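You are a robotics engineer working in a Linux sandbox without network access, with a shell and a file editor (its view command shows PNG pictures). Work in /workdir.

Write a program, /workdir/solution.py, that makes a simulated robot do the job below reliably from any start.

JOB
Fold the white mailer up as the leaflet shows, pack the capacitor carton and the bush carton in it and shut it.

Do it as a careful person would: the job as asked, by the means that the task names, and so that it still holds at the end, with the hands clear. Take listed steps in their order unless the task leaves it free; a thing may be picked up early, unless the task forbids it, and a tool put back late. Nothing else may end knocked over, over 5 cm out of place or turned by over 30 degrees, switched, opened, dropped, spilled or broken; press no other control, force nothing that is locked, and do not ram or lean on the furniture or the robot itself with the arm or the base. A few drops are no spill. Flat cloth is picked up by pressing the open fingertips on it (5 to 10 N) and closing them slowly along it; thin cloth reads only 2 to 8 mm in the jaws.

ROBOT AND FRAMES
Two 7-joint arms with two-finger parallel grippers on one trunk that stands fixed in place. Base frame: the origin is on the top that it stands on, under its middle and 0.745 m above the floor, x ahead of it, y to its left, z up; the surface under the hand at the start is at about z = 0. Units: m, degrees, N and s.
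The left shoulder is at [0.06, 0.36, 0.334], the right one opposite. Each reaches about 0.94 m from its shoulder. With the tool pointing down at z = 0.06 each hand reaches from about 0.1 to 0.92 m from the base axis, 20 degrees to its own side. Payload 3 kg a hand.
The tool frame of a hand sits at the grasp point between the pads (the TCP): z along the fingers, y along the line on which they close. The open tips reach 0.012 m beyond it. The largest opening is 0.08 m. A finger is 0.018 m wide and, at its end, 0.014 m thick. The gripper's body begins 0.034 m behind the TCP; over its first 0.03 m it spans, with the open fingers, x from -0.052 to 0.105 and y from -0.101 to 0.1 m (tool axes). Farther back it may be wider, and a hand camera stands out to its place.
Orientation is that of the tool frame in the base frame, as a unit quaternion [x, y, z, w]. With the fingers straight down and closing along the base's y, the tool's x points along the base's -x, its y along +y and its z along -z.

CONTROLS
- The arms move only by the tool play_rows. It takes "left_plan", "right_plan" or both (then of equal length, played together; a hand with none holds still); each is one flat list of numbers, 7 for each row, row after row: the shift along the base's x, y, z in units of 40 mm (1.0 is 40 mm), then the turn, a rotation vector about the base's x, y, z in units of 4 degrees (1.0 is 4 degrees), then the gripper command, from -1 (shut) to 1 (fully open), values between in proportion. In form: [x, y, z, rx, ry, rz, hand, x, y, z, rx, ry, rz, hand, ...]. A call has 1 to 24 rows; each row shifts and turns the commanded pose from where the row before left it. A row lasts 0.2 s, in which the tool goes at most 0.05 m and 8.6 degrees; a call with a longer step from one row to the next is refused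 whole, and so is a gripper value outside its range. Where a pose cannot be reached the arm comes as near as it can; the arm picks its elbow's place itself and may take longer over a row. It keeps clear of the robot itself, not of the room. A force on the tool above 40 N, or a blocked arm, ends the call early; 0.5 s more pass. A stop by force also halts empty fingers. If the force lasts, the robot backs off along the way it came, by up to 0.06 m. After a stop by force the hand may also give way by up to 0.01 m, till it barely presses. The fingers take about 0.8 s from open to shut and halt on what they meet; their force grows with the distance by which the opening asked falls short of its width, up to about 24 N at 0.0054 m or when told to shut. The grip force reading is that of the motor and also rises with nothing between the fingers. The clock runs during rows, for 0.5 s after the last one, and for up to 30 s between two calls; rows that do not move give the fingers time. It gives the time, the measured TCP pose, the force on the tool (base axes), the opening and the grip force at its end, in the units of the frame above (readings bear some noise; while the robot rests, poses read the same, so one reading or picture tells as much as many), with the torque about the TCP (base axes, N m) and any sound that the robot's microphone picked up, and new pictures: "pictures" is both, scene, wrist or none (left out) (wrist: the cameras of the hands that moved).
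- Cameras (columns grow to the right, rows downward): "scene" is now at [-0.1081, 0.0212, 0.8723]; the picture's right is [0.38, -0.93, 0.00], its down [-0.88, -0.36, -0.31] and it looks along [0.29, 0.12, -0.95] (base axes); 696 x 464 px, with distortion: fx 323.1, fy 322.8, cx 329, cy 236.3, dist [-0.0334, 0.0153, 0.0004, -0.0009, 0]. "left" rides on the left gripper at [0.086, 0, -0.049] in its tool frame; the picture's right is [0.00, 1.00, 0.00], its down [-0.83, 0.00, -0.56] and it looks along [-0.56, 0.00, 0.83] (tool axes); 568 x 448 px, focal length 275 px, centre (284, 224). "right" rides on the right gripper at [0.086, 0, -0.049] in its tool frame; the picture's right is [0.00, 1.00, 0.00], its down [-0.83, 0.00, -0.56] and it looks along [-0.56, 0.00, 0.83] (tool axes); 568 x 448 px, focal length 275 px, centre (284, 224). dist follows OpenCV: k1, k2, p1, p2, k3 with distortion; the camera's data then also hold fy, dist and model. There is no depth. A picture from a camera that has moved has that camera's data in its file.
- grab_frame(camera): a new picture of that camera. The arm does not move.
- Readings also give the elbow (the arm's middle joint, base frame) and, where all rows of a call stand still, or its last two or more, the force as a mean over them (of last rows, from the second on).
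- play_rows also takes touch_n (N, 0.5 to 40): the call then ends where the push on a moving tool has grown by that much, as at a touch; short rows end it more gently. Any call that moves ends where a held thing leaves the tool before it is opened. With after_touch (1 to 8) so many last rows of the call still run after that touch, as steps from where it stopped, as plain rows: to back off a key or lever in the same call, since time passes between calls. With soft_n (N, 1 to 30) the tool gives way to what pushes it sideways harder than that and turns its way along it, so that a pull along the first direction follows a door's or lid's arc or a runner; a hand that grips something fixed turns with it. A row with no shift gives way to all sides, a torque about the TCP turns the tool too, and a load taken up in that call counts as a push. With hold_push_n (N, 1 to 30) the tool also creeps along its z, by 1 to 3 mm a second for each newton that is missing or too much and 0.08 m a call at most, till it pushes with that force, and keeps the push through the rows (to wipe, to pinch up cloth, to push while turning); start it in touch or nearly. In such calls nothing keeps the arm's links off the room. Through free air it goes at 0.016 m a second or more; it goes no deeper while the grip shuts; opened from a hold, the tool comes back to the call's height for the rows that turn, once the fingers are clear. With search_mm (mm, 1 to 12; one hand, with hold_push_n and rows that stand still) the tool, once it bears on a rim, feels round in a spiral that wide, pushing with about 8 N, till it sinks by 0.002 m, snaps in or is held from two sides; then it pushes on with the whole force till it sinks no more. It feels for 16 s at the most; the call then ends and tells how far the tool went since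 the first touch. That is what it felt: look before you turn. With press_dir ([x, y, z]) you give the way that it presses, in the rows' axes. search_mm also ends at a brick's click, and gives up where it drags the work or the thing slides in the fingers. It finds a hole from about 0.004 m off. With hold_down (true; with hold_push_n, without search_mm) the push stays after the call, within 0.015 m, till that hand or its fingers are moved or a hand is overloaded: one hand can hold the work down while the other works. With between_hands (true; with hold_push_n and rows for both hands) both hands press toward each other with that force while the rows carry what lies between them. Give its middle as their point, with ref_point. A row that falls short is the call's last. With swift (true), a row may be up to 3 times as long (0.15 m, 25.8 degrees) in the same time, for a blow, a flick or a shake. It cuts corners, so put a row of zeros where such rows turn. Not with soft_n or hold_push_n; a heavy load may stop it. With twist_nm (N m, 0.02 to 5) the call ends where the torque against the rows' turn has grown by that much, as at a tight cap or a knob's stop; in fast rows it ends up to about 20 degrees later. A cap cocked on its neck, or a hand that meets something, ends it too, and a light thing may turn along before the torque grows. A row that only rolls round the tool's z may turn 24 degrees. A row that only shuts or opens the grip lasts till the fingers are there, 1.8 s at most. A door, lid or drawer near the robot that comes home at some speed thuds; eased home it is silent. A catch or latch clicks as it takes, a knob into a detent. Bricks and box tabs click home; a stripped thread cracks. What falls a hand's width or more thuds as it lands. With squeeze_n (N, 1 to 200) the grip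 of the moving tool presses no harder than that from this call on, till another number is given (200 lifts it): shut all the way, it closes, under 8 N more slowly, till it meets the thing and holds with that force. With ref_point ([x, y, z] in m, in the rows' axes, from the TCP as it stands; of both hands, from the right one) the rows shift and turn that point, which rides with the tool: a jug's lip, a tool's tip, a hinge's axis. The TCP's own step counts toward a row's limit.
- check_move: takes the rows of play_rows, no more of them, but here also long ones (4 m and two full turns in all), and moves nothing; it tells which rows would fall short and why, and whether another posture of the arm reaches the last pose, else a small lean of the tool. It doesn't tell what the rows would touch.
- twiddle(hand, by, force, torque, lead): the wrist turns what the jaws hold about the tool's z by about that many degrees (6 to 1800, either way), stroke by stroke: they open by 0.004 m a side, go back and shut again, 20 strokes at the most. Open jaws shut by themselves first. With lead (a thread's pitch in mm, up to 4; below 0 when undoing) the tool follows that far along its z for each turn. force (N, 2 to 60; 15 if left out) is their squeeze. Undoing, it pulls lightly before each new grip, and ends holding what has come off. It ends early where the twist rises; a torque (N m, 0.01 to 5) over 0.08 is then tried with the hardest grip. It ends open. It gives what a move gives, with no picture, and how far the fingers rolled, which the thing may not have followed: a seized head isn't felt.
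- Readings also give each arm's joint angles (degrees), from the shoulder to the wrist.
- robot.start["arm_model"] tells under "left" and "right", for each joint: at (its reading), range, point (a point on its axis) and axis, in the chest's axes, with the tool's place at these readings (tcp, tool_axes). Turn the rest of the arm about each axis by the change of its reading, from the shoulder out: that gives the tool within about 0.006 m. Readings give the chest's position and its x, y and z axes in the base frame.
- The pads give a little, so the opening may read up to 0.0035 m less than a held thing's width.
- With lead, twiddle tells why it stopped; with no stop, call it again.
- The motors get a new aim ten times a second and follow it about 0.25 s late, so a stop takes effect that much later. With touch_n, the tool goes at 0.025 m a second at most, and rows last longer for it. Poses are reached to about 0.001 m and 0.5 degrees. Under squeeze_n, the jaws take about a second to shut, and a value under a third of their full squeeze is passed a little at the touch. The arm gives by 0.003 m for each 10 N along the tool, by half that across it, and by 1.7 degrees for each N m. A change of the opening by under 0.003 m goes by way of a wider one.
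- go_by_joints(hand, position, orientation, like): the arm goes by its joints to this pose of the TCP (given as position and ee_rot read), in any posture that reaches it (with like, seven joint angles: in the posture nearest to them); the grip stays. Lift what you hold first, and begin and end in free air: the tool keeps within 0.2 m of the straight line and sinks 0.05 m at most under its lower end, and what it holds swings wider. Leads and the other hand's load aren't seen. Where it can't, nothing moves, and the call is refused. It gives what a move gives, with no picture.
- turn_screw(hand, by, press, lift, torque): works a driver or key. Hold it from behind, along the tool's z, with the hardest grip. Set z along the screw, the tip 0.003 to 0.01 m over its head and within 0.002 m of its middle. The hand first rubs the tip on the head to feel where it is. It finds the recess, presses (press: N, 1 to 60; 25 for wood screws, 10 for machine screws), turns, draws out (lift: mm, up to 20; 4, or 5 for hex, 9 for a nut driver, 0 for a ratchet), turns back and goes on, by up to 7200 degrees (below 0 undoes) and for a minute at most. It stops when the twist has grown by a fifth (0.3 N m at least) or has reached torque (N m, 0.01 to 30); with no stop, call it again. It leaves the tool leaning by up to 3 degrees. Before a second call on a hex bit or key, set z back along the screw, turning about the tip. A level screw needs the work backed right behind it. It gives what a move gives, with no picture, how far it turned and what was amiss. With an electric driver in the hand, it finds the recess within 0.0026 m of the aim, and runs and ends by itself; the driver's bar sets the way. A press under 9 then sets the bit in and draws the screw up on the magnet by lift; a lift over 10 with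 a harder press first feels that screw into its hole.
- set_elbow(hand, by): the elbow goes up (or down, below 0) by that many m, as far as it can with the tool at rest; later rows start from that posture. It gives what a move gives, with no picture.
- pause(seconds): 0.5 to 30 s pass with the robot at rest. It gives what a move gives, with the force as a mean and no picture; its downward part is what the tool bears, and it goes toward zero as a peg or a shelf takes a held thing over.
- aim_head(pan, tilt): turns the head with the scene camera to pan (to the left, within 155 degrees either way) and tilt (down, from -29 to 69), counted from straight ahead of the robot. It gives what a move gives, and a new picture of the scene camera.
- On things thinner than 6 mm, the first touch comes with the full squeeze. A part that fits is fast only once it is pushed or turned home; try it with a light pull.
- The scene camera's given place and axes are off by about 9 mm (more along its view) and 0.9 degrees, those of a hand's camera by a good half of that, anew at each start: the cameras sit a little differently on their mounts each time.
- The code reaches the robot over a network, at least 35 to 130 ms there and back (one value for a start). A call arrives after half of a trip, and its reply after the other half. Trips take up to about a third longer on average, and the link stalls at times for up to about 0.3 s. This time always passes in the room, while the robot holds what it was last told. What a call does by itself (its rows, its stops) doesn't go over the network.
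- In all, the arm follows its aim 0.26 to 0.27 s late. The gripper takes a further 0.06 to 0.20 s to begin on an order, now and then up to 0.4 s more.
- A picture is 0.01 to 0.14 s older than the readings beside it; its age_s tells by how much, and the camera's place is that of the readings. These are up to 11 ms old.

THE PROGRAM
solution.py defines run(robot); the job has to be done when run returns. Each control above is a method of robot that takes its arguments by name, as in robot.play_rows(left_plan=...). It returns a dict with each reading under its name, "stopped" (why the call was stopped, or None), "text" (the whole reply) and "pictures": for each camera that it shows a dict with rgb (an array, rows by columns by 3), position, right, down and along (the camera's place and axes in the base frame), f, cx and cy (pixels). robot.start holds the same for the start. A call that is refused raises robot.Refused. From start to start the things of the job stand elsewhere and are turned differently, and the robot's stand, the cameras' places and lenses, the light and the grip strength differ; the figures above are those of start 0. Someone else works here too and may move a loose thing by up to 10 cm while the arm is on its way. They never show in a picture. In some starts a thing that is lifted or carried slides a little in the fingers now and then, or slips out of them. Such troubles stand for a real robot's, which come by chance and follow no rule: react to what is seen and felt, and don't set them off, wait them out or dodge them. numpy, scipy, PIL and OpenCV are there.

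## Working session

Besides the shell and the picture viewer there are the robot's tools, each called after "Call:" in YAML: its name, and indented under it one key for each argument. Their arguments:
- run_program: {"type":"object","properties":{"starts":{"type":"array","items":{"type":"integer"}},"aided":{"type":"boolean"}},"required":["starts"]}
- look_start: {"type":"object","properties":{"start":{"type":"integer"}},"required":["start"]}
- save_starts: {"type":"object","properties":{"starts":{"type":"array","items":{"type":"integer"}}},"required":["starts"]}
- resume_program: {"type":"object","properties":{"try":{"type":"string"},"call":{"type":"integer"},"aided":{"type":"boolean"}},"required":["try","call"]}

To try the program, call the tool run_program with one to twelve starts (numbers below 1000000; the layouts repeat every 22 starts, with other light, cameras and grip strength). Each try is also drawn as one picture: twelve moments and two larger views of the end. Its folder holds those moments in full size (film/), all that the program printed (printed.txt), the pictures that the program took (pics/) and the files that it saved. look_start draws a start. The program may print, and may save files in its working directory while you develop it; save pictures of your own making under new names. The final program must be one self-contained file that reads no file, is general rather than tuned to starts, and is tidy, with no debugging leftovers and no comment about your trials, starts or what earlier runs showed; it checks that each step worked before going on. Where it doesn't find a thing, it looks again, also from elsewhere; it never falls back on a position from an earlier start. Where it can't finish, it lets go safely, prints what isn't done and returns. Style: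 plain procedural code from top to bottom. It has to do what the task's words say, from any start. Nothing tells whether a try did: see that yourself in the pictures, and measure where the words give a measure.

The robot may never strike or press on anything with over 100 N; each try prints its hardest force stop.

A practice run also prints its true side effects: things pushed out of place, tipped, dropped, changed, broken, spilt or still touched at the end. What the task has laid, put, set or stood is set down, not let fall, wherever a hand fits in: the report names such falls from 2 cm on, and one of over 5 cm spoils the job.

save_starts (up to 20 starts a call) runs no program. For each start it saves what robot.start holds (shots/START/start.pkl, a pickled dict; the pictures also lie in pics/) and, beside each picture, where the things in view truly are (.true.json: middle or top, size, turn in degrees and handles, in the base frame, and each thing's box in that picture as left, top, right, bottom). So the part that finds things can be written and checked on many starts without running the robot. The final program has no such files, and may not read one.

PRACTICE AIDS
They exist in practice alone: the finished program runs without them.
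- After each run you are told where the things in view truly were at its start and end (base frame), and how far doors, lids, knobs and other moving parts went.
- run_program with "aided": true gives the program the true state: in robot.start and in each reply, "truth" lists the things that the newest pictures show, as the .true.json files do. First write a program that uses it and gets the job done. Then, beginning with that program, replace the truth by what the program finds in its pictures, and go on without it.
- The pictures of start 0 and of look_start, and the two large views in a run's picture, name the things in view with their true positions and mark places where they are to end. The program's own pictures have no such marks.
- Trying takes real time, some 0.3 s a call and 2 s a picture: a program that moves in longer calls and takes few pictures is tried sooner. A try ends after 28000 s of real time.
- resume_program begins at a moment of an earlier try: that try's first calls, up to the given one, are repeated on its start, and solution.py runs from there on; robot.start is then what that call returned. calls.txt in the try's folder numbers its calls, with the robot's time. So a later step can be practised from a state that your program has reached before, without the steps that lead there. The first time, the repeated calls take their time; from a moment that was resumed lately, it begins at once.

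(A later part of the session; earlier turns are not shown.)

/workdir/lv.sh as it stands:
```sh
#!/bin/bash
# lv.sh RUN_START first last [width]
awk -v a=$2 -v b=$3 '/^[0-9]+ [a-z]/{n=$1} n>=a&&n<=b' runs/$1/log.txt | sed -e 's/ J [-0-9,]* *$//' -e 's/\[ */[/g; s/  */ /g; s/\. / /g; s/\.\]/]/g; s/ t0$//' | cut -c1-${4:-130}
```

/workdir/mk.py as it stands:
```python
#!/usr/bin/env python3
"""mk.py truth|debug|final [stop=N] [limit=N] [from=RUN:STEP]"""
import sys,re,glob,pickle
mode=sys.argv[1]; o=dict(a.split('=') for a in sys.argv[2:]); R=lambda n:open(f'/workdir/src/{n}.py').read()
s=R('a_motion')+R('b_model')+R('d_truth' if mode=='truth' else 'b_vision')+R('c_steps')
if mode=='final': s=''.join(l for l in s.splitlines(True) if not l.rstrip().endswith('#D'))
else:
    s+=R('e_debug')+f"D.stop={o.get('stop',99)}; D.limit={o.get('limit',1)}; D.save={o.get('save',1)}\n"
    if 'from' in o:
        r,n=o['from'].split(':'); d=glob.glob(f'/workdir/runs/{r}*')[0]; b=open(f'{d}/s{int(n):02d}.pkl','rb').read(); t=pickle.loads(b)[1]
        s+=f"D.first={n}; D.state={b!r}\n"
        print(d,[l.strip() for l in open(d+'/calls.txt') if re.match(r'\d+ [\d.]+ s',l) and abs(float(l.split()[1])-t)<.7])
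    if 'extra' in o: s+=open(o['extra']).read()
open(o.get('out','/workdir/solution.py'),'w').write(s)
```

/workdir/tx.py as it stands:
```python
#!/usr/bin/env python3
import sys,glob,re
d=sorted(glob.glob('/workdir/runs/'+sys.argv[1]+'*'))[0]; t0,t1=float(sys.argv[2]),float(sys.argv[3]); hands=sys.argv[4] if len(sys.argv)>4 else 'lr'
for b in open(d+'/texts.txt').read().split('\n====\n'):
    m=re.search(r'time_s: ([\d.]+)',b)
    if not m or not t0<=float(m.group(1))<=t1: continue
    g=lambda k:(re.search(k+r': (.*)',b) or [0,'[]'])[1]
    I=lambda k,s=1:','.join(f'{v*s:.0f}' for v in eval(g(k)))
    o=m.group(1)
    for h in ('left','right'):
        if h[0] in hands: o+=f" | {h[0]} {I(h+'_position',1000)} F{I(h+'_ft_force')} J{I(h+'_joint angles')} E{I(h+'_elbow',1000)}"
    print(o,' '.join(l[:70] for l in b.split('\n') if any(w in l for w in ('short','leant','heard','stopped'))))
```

Call:
run_program:
  starts: [9,17,11,14,4,0,19,10]
  aided: true

```text
start 9: the program ran to its end; ended at 237 s after 184 calls; force stops 0; side effects: spares mailer left inner is still touched; picture: runs/129_start9/film.png
truly, at the start (base frame, m): white mailer middle [0.198, -0.287, 0.002], turned 93.0 degrees; capacitor carton middle [0.329, -0.519, 0.009], turned 109.0 degrees; white mailer inside top [0.194, -0.287, 0.003], turned 93.0 degrees; bush carton middle [0.195, -0.678, 0.009], turned -143.0 degrees; yellow t-shirt middle [0.039, -0.658, 0.032], its own corners (two of the hem, then the upper outer ends) [[0.06, -0.715, 0.001], [0.013, -0.665, 0.001], [0.049, -0.552, 0.004], [0.075, -0.63, 0.001]], the middle of its top edge [0.072, -0.643, 0.059], 18% lying open; switch base leaflet middle [-0.229, -1.012, 0.468], turned 90.0 degrees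; white mailer right front ear middle [0.273, -0.176, 0.002], turned to -0.0 degrees (shut 90.0, open 0.0); white mailer front wall middle [0.279, -0.284, 0.002], turned to 0.0 degrees (shut 90.0, open 0.0); green shorts middle [-0.251, -0.614, 0.031], its own corners (two of the hem, then the upper outer ends) [[-0.288, -0.583, 0.001], [-0.325, -0.68, 0.002], [-0.134, -0.68, 0.002], [-0.209, -0.561, 0.002]], the middle of its top edge [-0.15, -0.528, 0.001], 22% lying open
truly, at the end (base frame, m): white mailer middle [0.293, -0.115, 0.008], turned 89.0 degrees; capacitor carton middle [0.329, -0.519, 0.009], turned 109.0 degrees; white mailer inside top [0.289, -0.115, 0.009], turned 89.0 degrees; bush carton middle [0.195, -0.678, 0.009], turned -143.0 degrees; white mailer left outer wall middle [0.291, -0.233, 0.008], turned to -0.0 degrees (shut 90.0, open 0.0); white mailer left wall top middle [0.291, -0.265, 0.008], turned to -0.1 degrees (shut 90.0, open 0.0); white mailer left front ear middle [0.349, -0.223, 0.041], turned to 0.6 degrees (shut 90.0, open 0.0); white mailer left inner wall middle [0.29, -0.298, 0.008], turned to -0.0 degrees (shut 90.0, open 0.0); white mailer left back ear middle [0.211, -0.221, 0.004], turned to 0.1 degrees (shut 90.0, open 0.0); white mailer front wall middle [0.351, -0.115, 0.042], turned to 73.1 degrees (shut 90.0, open 0.0); white mailer back wall middle [0.212, -0.113, 0.004], turned to 11.9 degrees (shut 90.0, open 0.0); white mailer left lid wing middle [0.13, -0.211, 0.01], turned to 0.1 degrees (shut 90.0, open 0.0); white mailer lid middle [0.132, -0.112, 0.01], turned to -1.8 degrees (shut 90.0, open 0.0); white mailer right front ear middle [0.352, -0.008, 0.041], turned to 1.4 degrees (shut 90.0, open 0.0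); white mailer right outer wall middle [0.295, 0.003, 0.008], turned to 0.1 degrees (shut 90.0, open 0.0); white mailer right wall top middle [0.296, 0.036, 0.008], turned to -0.0 degrees (shut 90.0, open 0.0)
truly, parts that move: white mailer right front ear turns from 90 (shut) to 0 (open) degrees: -0 at the start, -0 to 2 on the way, 1.4 at the end; white mailer front wall turns from 90 (shut) to 0 (open) degrees: 0 at the start, 0 to 124.8 on the way, 73.1 at the end; white mailer left inner wall turns from 90 (shut) to 0 (open) degrees: 0 at the start, 0 to 0 on the way, -0 at the end; white mailer left wall top turns from 90 (shut) to 0 (open) degrees: 0 at the start, -0.1 to 0 on the way, -0.1 at the end; white mailer left outer wall turns from 90 (shut) to 0 (open) degrees: -0 at the start, -0.1 to 2.5 on the way, -0 at the end; white mailer left front ear turns from 90 (shut) to 0 (open) degrees: -0 at the start, -0 to 0.6 on the way, 0.6 at the end; white mailer left back ear turns from 90 (shut) to 0 (open) degrees: 0 at the start, 0 to 0.1 on the way, 0.1 at the end; white mailer right inner wall turns from 90 (shut) to 0 (open) degrees: 0 at the start, 0 to 0 on the way, -0 at the end

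start 17: the program ran to its end; ended at 232 s after 188 calls; force stops 0; side effects: spares mailer left inner is still touched; picture: runs/129_start17/film.png
truly, at the start (base frame, m): white mailer middle [0.231, -0.269, 0.002], turned 119.0 degrees; capacitor carton middle [0.282, -0.594, 0.009], turned 35.0 degrees; white mailer inside top [0.228, -0.27, 0.003], turned 119.0 degrees; bush carton middle [0.251, -0.683, 0.009], turned 106.0 degrees; yellow t-shirt middle [-0.011, -0.708, 0.032], its own corners (two of the hem, then the upper outer ends) [[0.01, -0.765, 0.001], [-0.037, -0.715, 0.001], [-0.001, -0.602, 0.004], [0.025, -0.68, 0.001]], the middle of its top edge [0.022, -0.693, 0.059], 18% lying open; white mailer front wall middle [0.303, -0.229, 0.002], turned to 0.0 degrees (shut 90.0, open 0.0); white mailer right front ear middle [0.25, -0.135, 0.002], turned to -0.0 degrees (shut 90.0, open 0.0); white mailer left front ear middle [0.354, -0.324, 0.002], turned to -0.0 degrees (shut 90.0, open 0.0); switch base leaflet middle [-0.279, -1.062, 0.468], turned 90.0 degrees
truly, at the end (base frame, m): white mailer middle [0.292, -0.114, 0.008], turned 89.0 degrees; white mailer inside top [0.288, -0.113, 0.009], turned 89.0 degrees; bush carton middle [0.251, -0.683, 0.009], turned 106.0 degrees; white mailer left outer wall middle [0.291, -0.232, 0.008], turned to -0.0 degrees (shut 90.0, open 0.0); white mailer left wall top middle [0.291, -0.264, 0.008], turned to -0.0 degrees (shut 90.0, open 0.0); white mailer left front ear middle [0.35, -0.222, 0.042], turned to -1.3 degrees (shut 90.0, open 0.0); white mailer left inner wall middle [0.29, -0.297, 0.008], turned to -0.0 degrees (shut 90.0, open 0.0); white mailer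 left back ear middle [0.211, -0.221, 0.005], turned to 0.1 degrees (shut 90.0, open 0.0); white mailer front wall middle [0.351, -0.114, 0.043], turned to 71.0 degrees (shut 90.0, open 0.0); white mailer back wall middle [0.211, -0.113, 0.005], turned to 12.7 degrees (shut 90.0, open 0.0); white mailer left lid wing middle [0.129, -0.21, 0.012], turned to 0.1 degrees (shut 90.0, open 0.0); white mailer lid middle [0.131, -0.112, 0.011], turned to -1.7 degrees (shut 90.0, open 0.0); white mailer right front ear middle [0.352, -0.006, 0.042], turned to -1.4 degrees (shut 90.0, open 0.0); white mailer right wall top middle [0.294, 0.037, 0.008], turned to -0.1 degrees (shut 90.0, open 0.0); white mailer right outer wall middle [0.293, 0.004, 0.008], turned to 0.1 degrees (shut 90.0, open 0.0); white mailer right inner wall middle [0.294, 0.07, 0.008], turned to -0.0 degrees (shut 90.0, open 0.0)
truly, parts that move: white mailer front wall turns from 90 (shut) to 0 (open) degrees: 0 at the start, 0 to 126.5 on the way, 71 at the end; white mailer right front ear turns from 90 (shut) to 0 (open) degrees: -0 at the start, -1.4 to 1.3 on the way, -1.4 at the end; white mailer left front ear turns from 90 (shut) to 0 (open) degrees: -0 at the start, -1.4 to 0.1 on the way, -1.3 at the end; white mailer left lid wing turns from 90 (shut) to 0 (open) degrees: 0 at the start, 0 to 0.1 on the way, 0.1 at the end; white mailer left back ear turns from 90 (shut) to 0 (open) degrees: 0 at the start, 0 to 0.1 on the way, 0.1 at the end; white mailer left inner wall turns from 90 (shut) to 0 (open) degrees: 0 at the start, 0 to 0 on the way, -0 at the end; white mailer left wall top turns from 90 (shut) to 0 (open) degrees: 0 at the start, 0 to 0 on the way, -0 at the end; white mailer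 left outer wall turns from 90 (shut) to 0 (open) degrees: -0 at the start, -0 to 2.5 on the way, -0 at the end

start 11: the program ran to its end; ended at 205 s after 137 calls; force stops 0; side effects: spares mailer left inner is still touched; picture: runs/129_start11/film.png
truly, at the start (base frame, m): white mailer middle [0.244, -0.288, 0.002], turned 32.0 degrees; capacitor carton middle [0.289, -0.556, 0.009], turned 143.0 degrees; white mailer inside top [0.242, -0.285, 0.003], turned 32.0 degrees; bush carton middle [0.2, -0.568, 0.009], turned -174.0 degrees; yellow t-shirt middle [0.089, -0.708, 0.032], its own corners (two of the hem, then the upper outer ends) [[0.11, -0.765, 0.001], [0.063, -0.715, 0.001], [0.099, -0.602, 0.004], [0.125, -0.68, 0.001]], the middle of its top edge [0.122, -0.693, 0.059], 18% lying open; white mailer right inner wall middle [0.4, -0.192, 0.002], turned to 0.0 degrees (shut 90.0, open 0.0); white mailer right wall top middle [0.373, -0.209, 0.002], turned to 0.0 degrees (shut 90.0, open 0.0); switch base leaflet middle [-0.179, -1.062, 0.468], turned 90.0 degrees; white mailer right outer wall middle [0.345, -0.226, 0.002], turned to -0.0 degrees (shut 90.0, open 0.0); white mailer right back ear middle [0.294, -0.163, 0.002], turned to 0.0 degrees (shut 90.0, open 0.0); white mailer right front ear middle [0.379, -0.3, 0.002], turned to -0.0 degrees (shut 90.0, open 0.0); white mailer right lid wing middle [0.243, -0.098, 0.002], turned to 0.0 degrees (shut 90.0, open 0.0); green shorts middle [-0.201, -0.664, 0.031], its own corners (two of the hem, then the upper outer ends) [[-0.238, -0.633, 0.001], [-0.275, -0.73, 0.002], [-0.084, -0.73, 0.002], [-0.159, -0.611, 0.002]], the middle of its top edge [-0.1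, -0.578, 0.001], 22% lying open
truly, at the end (base frame, m): white mailer middle [0.293, -0.117, 0.008], turned 89.0 degrees; white mailer inside top [0.289, -0.117, 0.009], turned 89.0 degrees; bush carton middle [0.2, -0.568, 0.009], turned -174.0 degrees; white mailer left outer wall middle [0.29, -0.235, 0.008], turned to 0.0 degrees (shut 90.0, open 0.0); white mailer left wall top middle [0.289, -0.268, 0.008], turned to -0.3 degrees (shut 90.0, open 0.0); white mailer left front ear middle [0.348, -0.226, 0.041], turned to -1.4 degrees (shut 90.0, open 0.0); white mailer left inner wall middle [0.289, -0.3, 0.008], turned to -0.1 degrees (shut 90.0, open 0.0); white mailer left back ear middle [0.21, -0.223, 0.005], turned to 0.1 degrees (shut 90.0, open 0.0); white mailer front wall middle [0.35, -0.118, 0.043], turned to 72.7 degrees (shut 90.0, open 0.0); white mailer back wall middle [0.211, -0.115, 0.005], turned to 12.8 degrees (shut 90.0, open 0.0); white mailer left lid wing middle [0.129, -0.212, 0.012], turned to 0.0 degrees (shut 90.0, open 0.0); white mailer lid middle [0.131, -0.113, 0.012], turned to -1.5 degrees (shut 90.0, open 0.0); white mailer right front ear middle [0.353, -0.011, 0.041], turned to -1.3 degrees (shut 90.0, open 0.0); white mailer right outer wall middle [0.295, 0.001, 0.008], turned to 0.2 degrees (shut 90.0, open 0.0); white mailer right wall top middle [0.296, 0.034, 0.008], turned to -0.0 degrees (shut 90.0, open 0.0); white mailer right inner wall middle [0.297, 0.066, 0.008], turned to -0.0 degrees (shut 90.0, open 0.0)
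truly, parts that move: white mailer right inner wall turns from 90 (shut) to 0 (open) degrees: 0 at the start, 0 to 0 on the way, -0 at the end; white mailer right wall top turns from 90 (shut) to 0 (open) degrees: 0 at the start, 0 to 0 on the way, -0 at the end; white mailer right outer wall turns from 90 (shut) to 0 (open) degrees: -0 at the start, -0 to 3.5 on the way, 0.2 at the end; white mailer right back ear turns from 90 (shut) to 0 (open) degrees: 0 at the start, 0 to 0.4 on the way, 0.3 at the end; white mailer right front ear turns from 90 (shut) to 0 (open) degrees: -0 at the start, -3.3 to 1.4 on the way, -1.3 at the end; white mailer right lid wing turns from 90 (shut) to 0 (open) degrees: 0 at the start, 0 to 0.2 on the way, 0.2 at the end; white mailer left front ear turns from 90 (shut) to 0 (open) degrees: -0 at the start, -1.6 to 0.2 on the way, -1.4 at the end; white mailer front wall turns from 90 (shut) to 0 (open) degrees: 0 at the start, 0 to 124.7 on the way, 72.7 at the end

start 14: the program ran to its end; ended at 212 s after 137 calls; force stops 0; side effects: spares mailer left inner is still touched; picture: runs/129_start14/film.png
truly, at the start (base frame, m): white mailer middle [0.283, -0.33, 0.002], turned 83.0 degrees; capacitor carton middle [0.321, -0.609, 0.009], turned -71.0 degrees; white mailer inside top [0.279, -0.329, 0.003], turned 83.0 degrees; bush carton middle [0.257, -0.694, 0.009], turned -164.0 degrees; yellow t-shirt middle [0.039, -0.758, 0.032], its own corners (two of the hem, then the upper outer ends) [[0.06, -0.815, 0.001], [0.013, -0.765, 0.001], [0.049, -0.652, 0.004], [0.075, -0.73, 0.001]], the middle of its top edge [0.072, -0.743, 0.059], 18% lying open; white mailer right front ear middle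 [0.376, -0.233, 0.002], turned to -0.0 degrees (shut 90.0, open 0.0); green shorts middle [-0.251, -0.714, 0.031], its own corners (two of the hem, then the upper outer ends) [[-0.288, -0.683, 0.001], [-0.325, -0.78, 0.002], [-0.134, -0.78, 0.002], [-0.209, -0.661, 0.002]], the middle of its top edge [-0.15, -0.628, 0.001], 22% lying open; white mailer right inner wall middle [0.306, -0.148, 0.002], turned to 0.0 degrees (shut 90.0, open 0.0); white mailer right wall top middle [0.302, -0.18, 0.002], turned to 0.0 degrees (shut 90.0, open 0.0); white mailer left inner wall middle [0.259, -0.511, 0.002], turned to 0.0 degrees (shut 90.0, open 0.0); white mailer right outer wall middle [0.298, -0.213, 0.002], turned to -0.0 degrees (shut 90.0, open 0.0); white mailer left wall top middle [0.263, -0.479, 0.002], turned to 0.0 degrees (shut 90.0, open 0.0); white mailer left back ear middle [0.189, -0.427, 0.002], turned to 0.0 degrees (shut 90.0, open 0.0); white mailer front wall middle [0.364, -0.34, 0.002], turned to 0.0 degrees (shut 90.0, open 0.0)
truly, at the end (base frame, m): white mailer middle [0.294, -0.112, 0.008], turned 90.0 degrees; white mailer inside top [0.289, -0.111, 0.009], turned 90.0 degrees; white mailer left outer wall middle [0.293, -0.23, 0.008], turned to -0.0 degrees (shut 90.0, open 0.0); white mailer left wall top middle [0.293, -0.262, 0.008], turned to 0.0 degrees (shut 90.0, open 0.0); white mailer left front ear middle [0.351, -0.22, 0.042], turned to 0.7 degrees (shut 90.0, open 0.0); white mailer left inner wall middle [0.293, -0.295, 0.008], turned to -0.0 degrees (shut 90.0, open 0.0); white mailer left back ear middle [0.213, -0.219, 0.005], turned to 0.1 degrees (shut 90.0, open 0.0); white mailer front wall middle [0.352, -0.112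, 0.043], turned to 70.8 degrees (shut 90.0, open 0.0); white mailer back wall middle [0.212, -0.111, 0.005], turned to 13.0 degrees (shut 90.0, open 0.0); white mailer left lid wing middle [0.131, -0.209, 0.012], turned to 0.0 degrees (shut 90.0, open 0.0); white mailer lid middle [0.132, -0.111, 0.012], turned to -1.5 degrees (shut 90.0, open 0.0); white mailer right front ear middle [0.352, -0.004, 0.042], turned to 1.3 degrees (shut 90.0, open 0.0); white mailer right wall top middle [0.294, 0.039, 0.008], turned to 0.0 degrees (shut 90.0, open 0.0); white mailer right inner wall middle [0.295, 0.072, 0.008], turned to -0.0 degrees (shut 90.0, open 0.0); white mailer right outer wall middle [0.294, 0.006, 0.008], turned to 0.0 degrees (shut 90.0, open 0.0); white mailer right back ear middle [0.214, -0.003, 0.005], turned to 0.1 degrees (shut 90.0, open 0.0)
truly, parts that move: white mailer right front ear turns from 90 (shut) to 0 (open) degrees: -0 at the start, -0 to 3.3 on the way, 1.3 at the end; white mailer right inner wall turns from 90 (shut) to 0 (open) degrees: 0 at the start, 0 to 0 on the way, -0 at the end; white mailer right wall top turns from 90 (shut) to 0 (open) degrees: 0 at the start, 0 to 0 on the way, 0 at the end; white mailer left inner wall turns from 90 (shut) to 0 (open) degrees: 0 at the start, 0 to 0 on the way, -0 at the end; white mailer right outer wall turns from 90 (shut) to 0 (open) degrees: -0 at the start, -0 to 3 on the way, 0 at the end; white mailer left wall top turns from 90 (shut) to 0 (open) degrees: 0 at the start, 0 to 0 on the way, 0 at the end; white mailer left back ear turns from 90 (shut) to 0 (open) degrees: 0 at the start, 0 to 0.1 on the way, 0.1 at the end; white mailer front wall turns from 90 (shut) to 0 (open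) degrees: 0 at the start, 0 to 125.9 on the way, 70.8 at the end

start 4: the program ran to its end; ended at 327 s after 282 calls; force stops 0; side effects: spares mailer left inner is still touched; picture: runs/129_start4/film.png
truly, at the start (base frame, m): white mailer middle [0.132, -0.086, 0.002], turned -89.0 degrees; capacitor carton middle [0.167, 0.244, 0.009], turned -69.0 degrees; white mailer inside top [0.136, -0.086, 0.003], turned -89.0 degrees; bush carton middle [0.21, 0.151, 0.009], turned -71.0 degrees; mailer leaflet middle [0.519, -0.132, 0.133], turned -108.0 degrees; yellow t-shirt middle [0.311, 0.308, 0.032], its own corners (two of the hem, then the upper outer ends) [[0.29, 0.365, 0.001], [0.337, 0.315, 0.001], [0.301, 0.202, 0.004], [0.275, 0.28, 0.001]], the middle of its top edge [0.278, 0.293, 0.059], 18% lying open; green shorts middle [0.601, 0.264, 0.031], its own corners (two of the hem, then the upper outer ends) [[0.638, 0.233, 0.001], [0.675, 0.33, 0.002], [0.484, 0.33, 0.002], [0.559, 0.211, 0.002]], the middle of its top edge [0.5, 0.178, 0.001], 22% lying open; white mailer tuck flap middle [0.371, -0.081, 0.002], turned to -0.0 degrees (shut 90.0, open 0.0); white mailer lid middle [0.294, -0.083, 0.002], turned to -0.0 degrees (shut 90.0, open 0.0); white mailer right lid wing middle [0.297, -0.181, 0.002], turned to 0.0 degrees (shut 90.0, open 0.0); white mailer left lid wing middle [0.292, 0.016, 0.002], turned to 0.0 degrees (shut 90.0, open 0.0); white mailer back wall middle [0.214, -0.084, 0.002], turned to -0.0 degrees (shut 90.0, open 0.0); white mailer right back ear middle [0.215, -0.192, 0.002], turned to 0.0 degrees (shut 90.0, open 0.0)
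truly, at the end (base frame, m): white mailer middle [0.294, -0.113, 0.008], turned 89.0 degrees; capacitor carton middle [0.199, -0.68, 0.009], turned -156.0 degrees; white mailer inside top [0.29, -0.113, 0.009], turned 89.0 degrees; white mailer left outer wall middle [0.292, -0.231, 0.008], turned to -0.0 degrees (shut 90.0, open 0.0); white mailer left wall top middle [0.292, -0.264, 0.008], turned to -0.0 degrees (shut 90.0, open 0.0); white mailer left front ear middle [0.351, -0.222, 0.041], turned to -0.7 degrees (shut 90.0, open 0.0); white mailer left inner wall middle [0.291, -0.296, 0.008], turned to -0.0 degrees (shut 90.0, open 0.0); white mailer left back ear middle [0.212, -0.22, 0.005], turned to 0.1 degrees (shut 90.0, open 0.0); white mailer front wall middle [0.352, -0.114, 0.042], turned to 70.8 degrees (shut 90.0, open 0.0); white mailer back wall middle [0.212, -0.112, 0.005], turned to 13.0 degrees (shut 90.0, open 0.0); white mailer left lid wing middle [0.13, -0.209, 0.013], turned to 0.0 degrees (shut 90.0, open 0.0); white mailer lid middle [0.132, -0.111, 0.012], turned to -1.5 degrees (shut 90.0, open 0.0); white mailer right front ear middle [0.353, -0.006, 0.041], turned to 1.3 degrees (shut 90.0, open 0.0); white mailer right outer wall middle [0.295, 0.005, 0.008], turned to 0.0 degrees (shut 90.0, open 0.0); white mailer right wall top middle [0.296, 0.038, 0.008], turned to 0.0 degrees (shut 90.0, open 0.0); white mailer right inner wall middle [0.296, 0.07, 0.008], turned to -0.0 degrees (shut 90.0, open 0.0)
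truly, parts that move: white mailer tuck flap turns from 90 (shut) to 0 (open) degrees: -0 at the start, -0 to -0 on the way, -0 at the end; white mailer lid turns from 90 (shut) to 0 (open) degrees: -0 at the start, -1.5 to 0.1 on the way, -1.5 at the end; white mailer right lid wing turns from 90 (shut) to 0 (open) degrees: 0 at the start, 0 to 0.1 on the way, 0.1 at the end; white mailer left lid wing turns from 90 (shut) to 0 (open) degrees: 0 at the start, 0 to 0 on the way, 0 at the end; white mailer back wall turns from 90 (shut) to 0 (open) degrees: -0 at the start, -0 to 46.1 on the way, 13 at the end; white mailer right back ear turns from 90 (shut) to 0 (open) degrees: 0 at the start, 0 to 0.2 on the way, 0.2 at the end; white mailer right inner wall turns from 90 (shut) to 0 (open) degrees: 0 at the start, 0 to 0 on the way, -0 at the end; white mailer right wall top turns from 90 (shut) to 0 (open) degrees: 0 at the start, 0 to 0 on the way, 0 at the end

start 0: the program ran to its end; ended at 283 s after 259 calls; force stops 0; side effects: spares mailer left inner is still touched; picture: runs/129_start0/film.png
truly, at the start (base frame, m): white mailer middle [0.19, -0.055, 0.002], turned 111.0 degrees; capacitor carton middle [0.035, 0.228, 0.009], turned -47.0 degrees; white mailer inside top [0.187, -0.057, 0.003], turned 111.0 degrees; bush carton middle [0.17, 0.215, 0.009], turned -129.0 degrees; mailer leaflet middle [0.495, -0.199, 0.133], turned -80.0 degrees; yellow t-shirt middle [0.311, 0.308, 0.032], its own corners (two of the hem, then the upper outer ends) [[0.29, 0.365, 0.001], [0.337, 0.315, 0.001], [0.301, 0.202, 0.004], [0.275, 0.28, 0.001]], the middle of its top edge [0.278, 0.293, 0.059], 18% lying open; switch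 base leaflet middle [0.579, 0.662, 0.468], turned -90.0 degrees; green shorts middle [0.601, 0.264, 0.031], its own corners (two of the hem, then the upper outer ends) [[0.638, 0.233, 0.001], [0.675, 0.33, 0.002], [0.484, 0.33, 0.002], [0.559, 0.211, 0.002]], the middle of its top edge [0.5, 0.178, 0.001], 22% lying open; white mailer left front ear middle [0.304, -0.127, 0.002], turned to -0.0 degrees (shut 90.0, open 0.0); white mailer front wall middle [0.267, -0.026, 0.002], turned to 0.0 degrees (shut 90.0, open 0.0); white mailer right front ear middle [0.227, 0.075, 0.002], turned to -0.0 degrees (shut 90.0, open 0.0); white mailer left outer wall middle [0.233, -0.165, 0.002], turned to -0.0 degrees (shut 90.0, open 0.0); white mailer left wall top middle [0.245, -0.196, 0.002], turned to 0.0 degrees (shut 90.0, open 0.0); white mailer left inner wall middle [0.256, -0.226, 0.002], turned to 0.0 degrees (shut 90.0, open 0.0)
truly, at the end (base frame, m): white mailer middle [0.292, -0.108, 0.008], turned 90.0 degrees; capacitor carton middle [0.2, -0.681, 0.009], turned -127.0 degrees; white mailer inside top [0.288, -0.108, 0.009], turned 90.0 degrees; white mailer left outer wall middle [0.292, -0.226, 0.008], turned to -0.0 degrees (shut 90.0, open 0.0); white mailer left wall top middle [0.291, -0.259, 0.008], turned to -0.1 degrees (shut 90.0, open 0.0); white mailer left front ear middle [0.35, -0.216, 0.041], turned to 0.6 degrees (shut 90.0, open 0.0); white mailer left inner wall middle [0.291, -0.291, 0.008], turned to -0.0 degrees (shut 90.0, open 0.0); white mailer left back ear middle [0.212, -0.216, 0.005], turned to 0.2 degrees (shut 90.0, open 0.0); white mailer front wall middle [0.351, -0.109, 0.042], turned to 70.4 degrees (shut 90.0, open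 0.0); white mailer back wall middle [0.211, -0.108, 0.005], turned to 12.4 degrees (shut 90.0, open 0.0); white mailer left lid wing middle [0.13, -0.206, 0.011], turned to 0.1 degrees (shut 90.0, open 0.0); mailer leaflet middle [0.497, -0.199, 0.133], turned -81.0 degrees; white mailer lid middle [0.131, -0.107, 0.011], turned to -1.4 degrees (shut 90.0, open 0.0); white mailer right front ear middle [0.351, -0.001, 0.041], turned to 1.3 degrees (shut 90.0, open 0.0); white mailer right wall top middle [0.293, 0.043, 0.008], turned to -0.0 degrees (shut 90.0, open 0.0); white mailer right inner wall middle [0.293, 0.075, 0.008], turned to -0.0 degrees (shut 90.0, open 0.0)
truly, parts that move: white mailer left front ear turns from 90 (shut) to 0 (open) degrees: -0 at the start, -0 to 1.3 on the way, 0.6 at the end; white mailer front wall turns from 90 (shut) to 0 (open) degrees: 0 at the start, 0 to 124 on the way, 70.4 at the end; white mailer right front ear turns from 90 (shut) to 0 (open) degrees: -0 at the start, -0 to 3.3 on the way, 1.3 at the end; white mailer left outer wall turns from 90 (shut) to 0 (open) degrees: -0 at the start, -0 to 2.5 on the way, -0 at the end; white mailer left wall top turns from 90 (shut) to 0 (open) degrees: 0 at the start, -0.1 to 0 on the way, -0.1 at the end; white mailer left inner wall turns from 90 (shut) to 0 (open) degrees: 0 at the start, 0 to 0 on the way, -0 at the end; white mailer left back ear turns from 90 (shut) to 0 (open) degrees: 0 at the start, 0 to 0.2 on the way, 0.2 at the end; white mailer right inner wall turns from 90 (shut) to 0 (open) degrees: 0 at the start, 0 to 0 on the way, -0 at the end

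start 19: the program ran to its end; ended at 303 s after 213 calls; force stops 0; side effects: spares mailer left inner is still touched; picture: runs/129_start19/film.png
truly, at the start (base frame, m): white mailer middle [0.183, -0.098, 0.002], turned 132.0 degrees; capacitor carton middle [0.038, 0.157, 0.009], turned -174.0 degrees; white mailer inside top [0.18, -0.101, 0.003], turned 132.0 degrees; bush carton middle [0.143, 0.163, 0.009], turned 113.0 degrees; green shorts middle [0.601, 0.265, 0.031], its own corners (two of the hem, then the upper outer ends) [[0.638, 0.234, 0.001], [0.675, 0.331, 0.002], [0.484, 0.33, 0.002], [0.559, 0.211, 0.002]], the middle of its top edge [0.5, 0.178, 0.001], 22% lying open; mailer leaflet middle [0.501, -0.194, 0.133], turned -78.0 degrees; yellow t-shirt middle [0.311, 0.308, 0.032], its own corners (two of the hem, then the upper outer ends) [[0.29, 0.365, 0.001], [0.337, 0.315, 0.001], [0.301, 0.202, 0.004], [0.275, 0.28, 0.001]], the middle of its top edge [0.278, 0.293, 0.059], 18% lying open; white mailer left front ear middle [0.315, -0.125, 0.002], turned to -0.0 degrees (shut 90.0, open 0.0); white mailer left inner wall middle [0.305, -0.235, 0.002], turned to 0.0 degrees (shut 90.0, open 0.0); white mailer left wall top middle [0.284, -0.211, 0.002], turned to 0.0 degrees (shut 90.0, open 0.0); white mailer left outer wall middle [0.262, -0.186, 0.002], turned to -0.0 degrees (shut 90.0, open 0.0); switch base leaflet middle [0.578, 0.662, 0.468], turned -90.0 degrees; white mailer front wall middle [0.244, -0.044, 0.002], turned to 0.0 degrees (shut 90.0, open 0.0)
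truly, at the end (base frame, m): white mailer middle [0.295, -0.112, 0.008], turned 90.0 degrees; capacitor carton middle [0.208, -0.677, 0.009], turned 22.0 degrees; white mailer inside top [0.291, -0.112, 0.009], turned 90.0 degrees; bush carton middle [0.287, -0.606, 0.009], turned 54.0 degrees; white mailer left outer wall middle [0.295, -0.23, 0.008], turned to -0.0 degrees (shut 90.0, open 0.0); white mailer left wall top middle [0.295, -0.262, 0.008], turned to -0.0 degrees (shut 90.0, open 0.0); white mailer left front ear middle [0.351, -0.22, 0.042], turned to 0.4 degrees (shut 90.0, open 0.0); white mailer left inner wall middle [0.294, -0.295, 0.008], turned to -0.0 degrees (shut 90.0, open 0.0); white mailer left back ear middle [0.215, -0.219, 0.004], turned to 0.1 degrees (shut 90.0, open 0.0); white mailer front wall middle [0.352, -0.112, 0.043], turned to 73.4 degrees (shut 90.0, open 0.0); white mailer back wall middle [0.213, -0.111, 0.004], turned to 11.9 degrees (shut 90.0, open 0.0); white mailer left lid wing middle [0.133, -0.21, 0.009], turned to 0.0 degrees (shut 90.0, open 0.0); mailer leaflet middle [0.503, -0.194, 0.133], turned -78.0 degrees; white mailer lid middle [0.133, -0.111, 0.009], turned to -1.7 degrees (shut 90.0, open 0.0); white mailer right front ear middle [0.351, -0.004, 0.042], turned to 1.4 degrees (shut 90.0, open 0.0); white mailer right wall top middle [0.295, 0.039, 0.008], turned to -0.0 degrees (shut 90.0, open 0.0)
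truly, parts that move: white mailer left front ear turns from 90 (shut) to 0 (open) degrees: -0 at the start, -0 to 0.4 on the way, 0.4 at the end; white mailer left inner wall turns from 90 (shut) to 0 (open) degrees: 0 at the start, 0 to 0 on the way, -0 at the end; white mailer left wall top turns from 90 (shut) to 0 (open) degrees: 0 at the start, 0 to 0 on the way, -0 at the end; white mailer left outer wall turns from 90 (shut) to 0 (open) degrees: -0 at the start, -0 to 2.6 on the way, -0 at the end; white mailer front wall turns from 90 (shut) to 0 (open) degrees: 0 at the start, 0 to 125.5 on the way, 73.4 at the end; white mailer left back ear turns from 90 (shut) to 0 (open) degrees: 0 at the start, 0 to 0.1 on the way, 0.1 at the end; white mailer right front ear turns from 90 (shut) to 0 (open) degrees: -0 at the start, -0 to 2 on the way, 1.4 at the end; white mailer right outer wall turns from 90 (shut) to 0 (open) degrees: -0 at the start, -0 to 2.7 on the way, 0.3 at the end
While clearing the table: the bush carton is not seen where it was

start 10: the program ran to its end; ended at 205 s after 135 calls; force stops 0; side effects: spares mailer left inner is still touched; picture: runs/129_start10/film.png
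truly, at the start (base frame, m): white mailer middle [0.234, -0.22, 0.002], turned 116.0 degrees; capacitor carton middle [0.28, -0.698, 0.009], turned -171.0 degrees; white mailer inside top [0.231, -0.222, 0.003], turned 116.0 degrees; bush carton middle [0.238, -0.57, 0.009], turned -155.0 degrees; white mailer front wall middle [0.307, -0.184, 0.002], turned to 0.0 degrees (shut 90.0, open 0.0); white mailer left front ear middle [0.354, -0.281, 0.002], turned to -0.0 degrees (shut 90.0, open 0.0); white mailer left inner wall middle [0.315, -0.384, 0.002], turned to 0.0 degrees (shut 90.0, open 0.0); white mailer right front ear middle [0.258, -0.088, 0.002], turned to -0.0 degrees (shut 90.0, open 0.0); white mailer left wall top middle [0.301, -0.355, 0.002], turned to 0.0 degrees (shut 90.0, open 0.0); white mailer left outer wall middle [0.287, -0.326, 0.002], turned to -0.0 degrees (shut 90.0, open 0.0); white mailer left back ear middle [0.21, -0.353, 0.002], turned to 0.0 degrees (shut 90.0, open 0.0); white mailer right outer wall middle [0.182, -0.114, 0.002], turned to -0.0 degrees (shut 90.0, open 0.0); white mailer right wall top middle [0.167, -0.085, 0.002], turned to 0.0 degrees (shut 90.0, open 0.0)
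truly, at the end (base frame, m): white mailer middle [0.293, -0.115, 0.007], turned 89.0 degrees; white mailer inside top [0.289, -0.115, 0.008], turned 89.0 degrees; bush carton middle [0.238, -0.57, 0.009], turned -155.0 degrees; white mailer left outer wall middle [0.291, -0.233, 0.007], turned to -0.0 degrees (shut 90.0, open 0.0); white mailer left wall top middle [0.29, -0.266, 0.007], turned to 0.0 degrees (shut 90.0, open 0.0); white mailer left front ear middle [0.35, -0.224, 0.04], turned to 0.3 degrees (shut 90.0, open 0.0); white mailer left inner wall middle [0.289, -0.298, 0.007], turned to 0.0 degrees (shut 90.0, open 0.0); white mailer left back ear middle [0.211, -0.221, 0.005], turned to 0.1 degrees (shut 90.0, open 0.0); white mailer front wall middle [0.352, -0.116, 0.041], turned to 69.4 degrees (shut 90.0, open 0.0); white mailer back wall middle [0.211, -0.113, 0.005], turned to 13.2 degrees (shut 90.0, open 0.0); white mailer left lid wing middle [0.129, -0.21, 0.013], turned to 0.0 degrees (shut 90.0, open 0.0); white mailer lid middle [0.131, -0.112, 0.013], turned to -1.6 degrees (shut 90.0, open 0.0); white mailer right front ear middle [0.353, -0.008, 0.041], turned to 1.3 degrees (shut 90.0, open 0.0); white mailer right outer wall middle [0.295, 0.003, 0.007], turned to 0.0 degrees (shut 90.0, open 0.0); white mailer right wall top middle [0.296, 0.036, 0.007], turned to -0.0 degrees (shut 90.0, open 0.0); white mailer right inner wall middle [0.296, 0.068, 0.007], turned to -0.0 degrees (shut 90.0, open 0.0)
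truly, parts that move: white mailer front wall turns from 90 (shut) to 0 (open) degrees: 0 at the start, 0 to 124.1 on the way, 69.4 at the end; white mailer left front ear turns from 90 (shut) to 0 (open) degrees: -0 at the start, -0 to 0.3 on the way, 0.3 at the end; white mailer left inner wall turns from 90 (shut) to 0 (open) degrees: 0 at the start, 0 to 0 on the way, 0 at the end; white mailer right front ear turns from 90 (shut) to 0 (open) degrees: -0 at the start, -0 to 3.8 on the way, 1.3 at the end; white mailer left wall top turns from 90 (shut) to 0 (open) degrees: 0 at the start, 0 to 0 on the way, 0 at the end; white mailer left outer wall turns from 90 (shut) to 0 (open) degrees: -0 at the start, -0 to 2.5 on the way, -0 at the end; white mailer left back ear turns from 90 (shut) to 0 (open) degrees: 0 at the start, 0 to 0.1 on the way, 0.1 at the end; white mailer right outer wall turns from 90 (shut) to 0 (open) degrees: -0 at the start, -0 to 3.2 on the way, 0 at the end
```

```bash
cd /workdir; for d in runs/129_*; do echo $d; grep "slot\|hop\|!!\|MOVED\|While" $d/log.txt | cut -c1-150; done; ./lv.sh 129_start0 5 7 110; ./tx.py 129_start0 175 283 | awk '{ if ($0 ~ /F-([2-9]|[1-9][0-9])/) print }' | cut -c1-140
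```

```text
runs/129_start0
   slot (35, 1, 1) 4 4 [195.9 -69.9  17.4]
  slot l -0,88,6 F -0,-1,6 w31  @196,-70,18 t0 J 69,28,3,134,-2,53,1 
runs/129_start10
   slot (35, 1, 1) 6 6 [ 234.5 -219.2   26.1]
  slot l 0,88,6 F 0,0,2 w31  @235,-219,26 t0 J 60,46,14,100,-5,70,12 
runs/129_start11
   slot (35, 1, 1) 9 9 [ 245.4 -289.1  -58.4]
  slot l 1,88,6 F -0,-0,4 w32  @245,-290,-59 t0 J 84,53,-12,88,-30,55,-52 
runs/129_start14
   slot (35, 1, 1) 7 7 [ 284.  -330.4   -7.3]
  slot l -0,89,6 F -0,-0,3 w31  @284,-330,-7 t0 J 65,68,14,58,-26,90,-15 
runs/129_start17
   slot (27, 1, -1) 7 7 [ 231.8 -268.4   28.8]
  slot l 0,74,5 F 1,1,5 w31  @232,-269,29 t0 J 105,45,-36,126,-52,-19,-104 
   !! ['left hand out of reach, approached as far as the arm can: row 2 (row 2: joint 6 at its end (1 is at the shoulder); short by 0.004 m and 0.0 de
   slot (35, 1, 1) 4 4 [ 214.8 -136.9   28.4]
  slot l -0,88,6 F 0,1,4 w31  @215,-137,28 t0 J 73,35,-1,120,8,60,5 
runs/129_start19
While clearing the table: the bush carton is not seen where it was
   slot (35, 1, 1) 5 5 [183.  -97.6  41.6]
  slot l -1,89,6 F 1,-1,5 w31  @183,-98,42 t0 J 73,30,2,131,18,53,12 
runs/129_start4
   slot (27, 1, 1) 6 15 [132.6 -86.6 181.3]
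  slot l -1,90,6 F 1,-2,8 w31  @133,-86,-178 t0 J 43,51,48,131,55,-33,104 
   slot (35, 1, 1) 10 10 [ 186.3 -113.1  113. ]
  slot l 0,88,6 F 1,0,4 w31  @186,-113,113 t0 J 70,32,9,129,69,32,36 
   MOVED mailer leaflet [0.519, -0.132, 0.133] [0.529, -0.137, 0.133]
runs/129_start9
   slot (27, 1, -1) 6 6 [ 199.2 -287.3    2.4]
  slot l 0,73,6 F -0,1,6 w31  @199,-288,2 t0 J 47,49,40,120,66,-22,92 
   !! ['left hand out of reach, approached as far as the arm can: row 1 (row 1: joint 6, 7 at its end (1 is at the shoulder); short by 0.012 m and 1.0
   slot (35, 1, 1) 3 3 [ 202.7 -157.6    1.8]
  slot l -0,89,6 F -1,-1,4 w31  @203,-157,2 t0 J 76,36,-1,117,-8,61,-7 
5 raising the front wall t 165.3 box [186.3 -111.5 0 ]
 v25l m0.90/638 e[0.3 1.3 -0.1] p1
 v26l m0.88/515 e[0.2 2.3 -0 ] p1
 press r -37,22,3 F -3,-5,27 w80 @185,-112,0
 v27l m0.87/519 e[0.8 1.2 -0.1] p2
 push l 119,36,3 F 9,3,1 w0 @185,-112,0
 lifted l 83,36,55 F 8,-1,10 w0 F=67 @184,-111,0
 over l 35,69,34 F 2,1,2 w0 F=124 @185,-111,0
 v28l m0.84/559 e[0.8 0.4 -0 ] p1 F=74/73
6 creasing the back wall t 242.6 box [185.8 -110.6 -0 ]
 press r -66,20,3 F -4,-3,27 w80 F=73 @185,-111,0
 v29l m0.85/587 e[0.7 0.5 -0 ] p1
 push l 61,46,3 F 7,-2,1 w0 F=100 @185,-111,0 t1
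 tipped l 28,46,77 F 2,0,0 w0 F=62 B=45 fe+=3 o+=3 o-=2 @168,-111,0 t45
 v30l m0.85/500 e[0.3 1.7 -0.6] p2 B=5/12 tilt7
7 raising the back wall t 282.7 box [292.3 -106.3 -0.6]
184.5 | l 235,115,343 F-0,-0,-0 J54,-47,0,158,0,69,-51 E-45,501,610 | r 149,-88,16 F-3,-5,27 J56,17,22,169,34,-5,43 E129,-206,610 
185.9 | l 255,45,242 F0,-0,0 J57,-24,1,158,0,46,-47 E31,401,660 | r 149,-88,16 F-3,-4,27 J56,17,21,169,34,-5,43 E129,-206,610 
187.2 | l 310,-10,203 F-0,1,-1 J57,-5,-1,146,0,39,-54 E91,316,656 | r 149,-88,16 F-3,-3,27 J56,17,21,169,34,-5,43 E129,-206,610 
188.6 | l 313,-26,176 F-0,0,0 J57,-0,-1,146,3,32,-79 E105,293,652 | r 149,-88,16 F-3,-4,26 J56,17,21,169,34,-5,43 E129,-206,610 
190.1 | l 317,-42,149 F0,0,-1 J33,6,24,145,2,25,-102 E132,276,642 | r 149,-88,16 F-4,-4,26 J56,17,21,169,34,-5,43 E129,-206,610 
191.2 | l 321,-58,122 F-0,-0,0 J21,14,34,143,-9,19,-118 E173,265,626 | r 149,-88,16 F-3,-4,27 J56,17,21,169,34,-5,43 E129,-206,610 
192.9 | l 309,-70,18 F-1,-0,0 J38,31,15,140,-21,-1,-109 E230,199,563 | r 149,-88,16 F-3,-3,26 J56,17,21,169,34,-5,43 E129,-206,610 
194.7 | l 310,-72,16 F-1,0,2 J39,32,14,140,-21,-1,-108 E228,196,562 | r 149,-88,16 F-3,-4,26 J56,17,21,169,34,-5,43 E129,-206,610 
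197.2 | l 304,-72,15 F9,2,1 J40,32,14,140,-21,-2,-108 E230,196,562 | r 149,-87,16 F-3,-4,27 J56,17,21,169,34,-5,43 E129,-206,610 
200.6 | l 270,-72,66 F8,-1,10 J17,26,39,145,-15,8,-113 E232,254,590 | r 149,-87,16 F-3,-4,26 J56,17,21,169,34,-5,43 E129,-206,610 
202.1 | l 274,-71,83 F-1,-0,0 J12,24,44,145,-13,12,-115 E228,265,600 | r 149,-87,16 F-2,-4,26 J56,17,21,169,34,-5,43 E129,-206,610 
203.5 | l 295,-51,76 F0,0,-0 J22,21,34,144,14,16,-113 E204,254,607 | r 149,-87,16 F-3,-2,27 J56,17,21,169,34,-5,43 E129,-206,610 
204.8 | l 316,-31,68 F0,0,0 J43,18,12,141,34,24,-105 E177,226,608 | r 149,-87,16 F-3,-3,26 J56,17,21,169,34,-5,43 E129,-206,610 
205.8 | l 316,-31,33 F1,0,-0 J42,25,13,140,35,19,-107 E198,213,587 | r 149,-87,16 F-3,-3,25 J57,17,21,169,34,-5,43 E129,-206,610 
208.2 | l 266,-36,52 F4,1,1 J36,25,18,134,34,44,-120 E212,219,589 | r 149,-87,16 F-3,-3,26 J57,17,21,169,34,-5,43 E129,-206,610 
210.1 | l 229,-40,43 F2,1,2 J33,28,22,134,37,47,-138 E224,216,575 | r 149,-87,16 F-3,-3,27 J57,17,21,169,34,-5,43 E129,-206,610 
238.6 | l 316,-31,80 F0,0,-0 J42,17,13,142,32,25,-103 E171,236,611 | r 149,-87,15 F-2,-3,27 J57,17,21,169,34,-5,43 E129,-206,610 
240.2 | l 316,-31,80 F-0,1,-0 J42,17,13,142,32,25,-103 E171,236,611 | r 149,-87,15 F-3,-2,26 J57,17,21,169,34,-5,43 E129,-206,610 
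241.4 | l 318,-45,100 F-0,0,-1 J31,15,24,143,13,20,-111 E170,253,622 | r 149,-87,15 F-3,-3,26 J57,17,21,169,34,-5,43 E129,-206,610 
242.6 | l 321,-59,122 F0,-0,0 J22,14,34,143,-9,19,-118 E173,267,626 | r 149,-87,15 F-3,-2,26 J57,17,21,169,34,-5,43 E129,-206,610 
248.6 | l 321,-59,122 F-0,-0,-0 J22,14,34,143,-9,19,-117 E173,267,626 | r 121,-90,15 F-4,-3,27 J57,18,26,170,36,-7,46 E120,-200,614 
249.3 | l 321,-59,122 F0,0,0 J22,14,34,143,-9,19,-117 E173,267,626 | r 121,-90,15 F-4,-4,27 J57,18,26,170,36,-7,46 E120,-200,614 
250.9 | l 278,-63,18 F0,1,1 J42,29,14,141,-27,6,-99 E211,196,573 | r 121,-90,15 F-3,-3,27 J58,18,26,170,36,-7,46 E120,-200,614 
253.0 | l 253,-63,14 F1,1,-0 J47,28,12,143,-28,4,-95 E196,190,574 | r 121,-90,15 F-5,-3,27 J57,18,26,170,36,-7,46 E120,-200,614 
255.2 | l 247,-63,15 F6,-2,1 J48,28,11,144,-28,3,-94 E195,185,575 | r 121,-90,15 F-3,-3,28 J58,18,26,170,36,-7,46 E120,-200,614 
259.8 | l 219,-63,88 F2,0,0 J1,29,58,143,-1,28,-122 E252,290,587 | r 120,-90,15 F-6,-4,28 J57,18,26,170,36,-7,46 E120,-200,614 
261.7 | l 255,-63,49 F-0,0,0 J28,25,30,144,-19,12,-106 E216,229,592 | r 121,-90,15 F-3,-4,26 J58,18,26,170,36,-7,46 E120,-200,614 
263.9 | l 282,-0,141 F-0,1,0 J18,0,41,152,0,28,-87 E103,287,652 | r 121,-90,15 F-3,-4,28 J58,18,26,170,36,-7,46 E120,-200,614 
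265.4 | l 282,-0,141 F1,-0,0 J18,0,41,152,0,28,-87 E102,290,650 | r 121,-90,15 F-3,-3,28 J58,18,26,170,36,-7,46 E120,-200,614 
266.8 | l 268,22,192 F0,-0,0 J41,-13,19,156,7,36,-71 E49,335,662 | r 121,-90,15 F-4,-4,28 J58,18,26,170,36,-7,46 E120,-200,614 
268.1 | l 255,45,242 F0,-0,0 J58,-24,1,158,0,46,-47 E31,407,657 | r 121,-90,15 F-3,-3,27 J58,18,26,170,36,-7,46 E120,-200,614 
```

```bash
cd /workdir && ./mk.py debug limit=6
```

```text
(no output)
```

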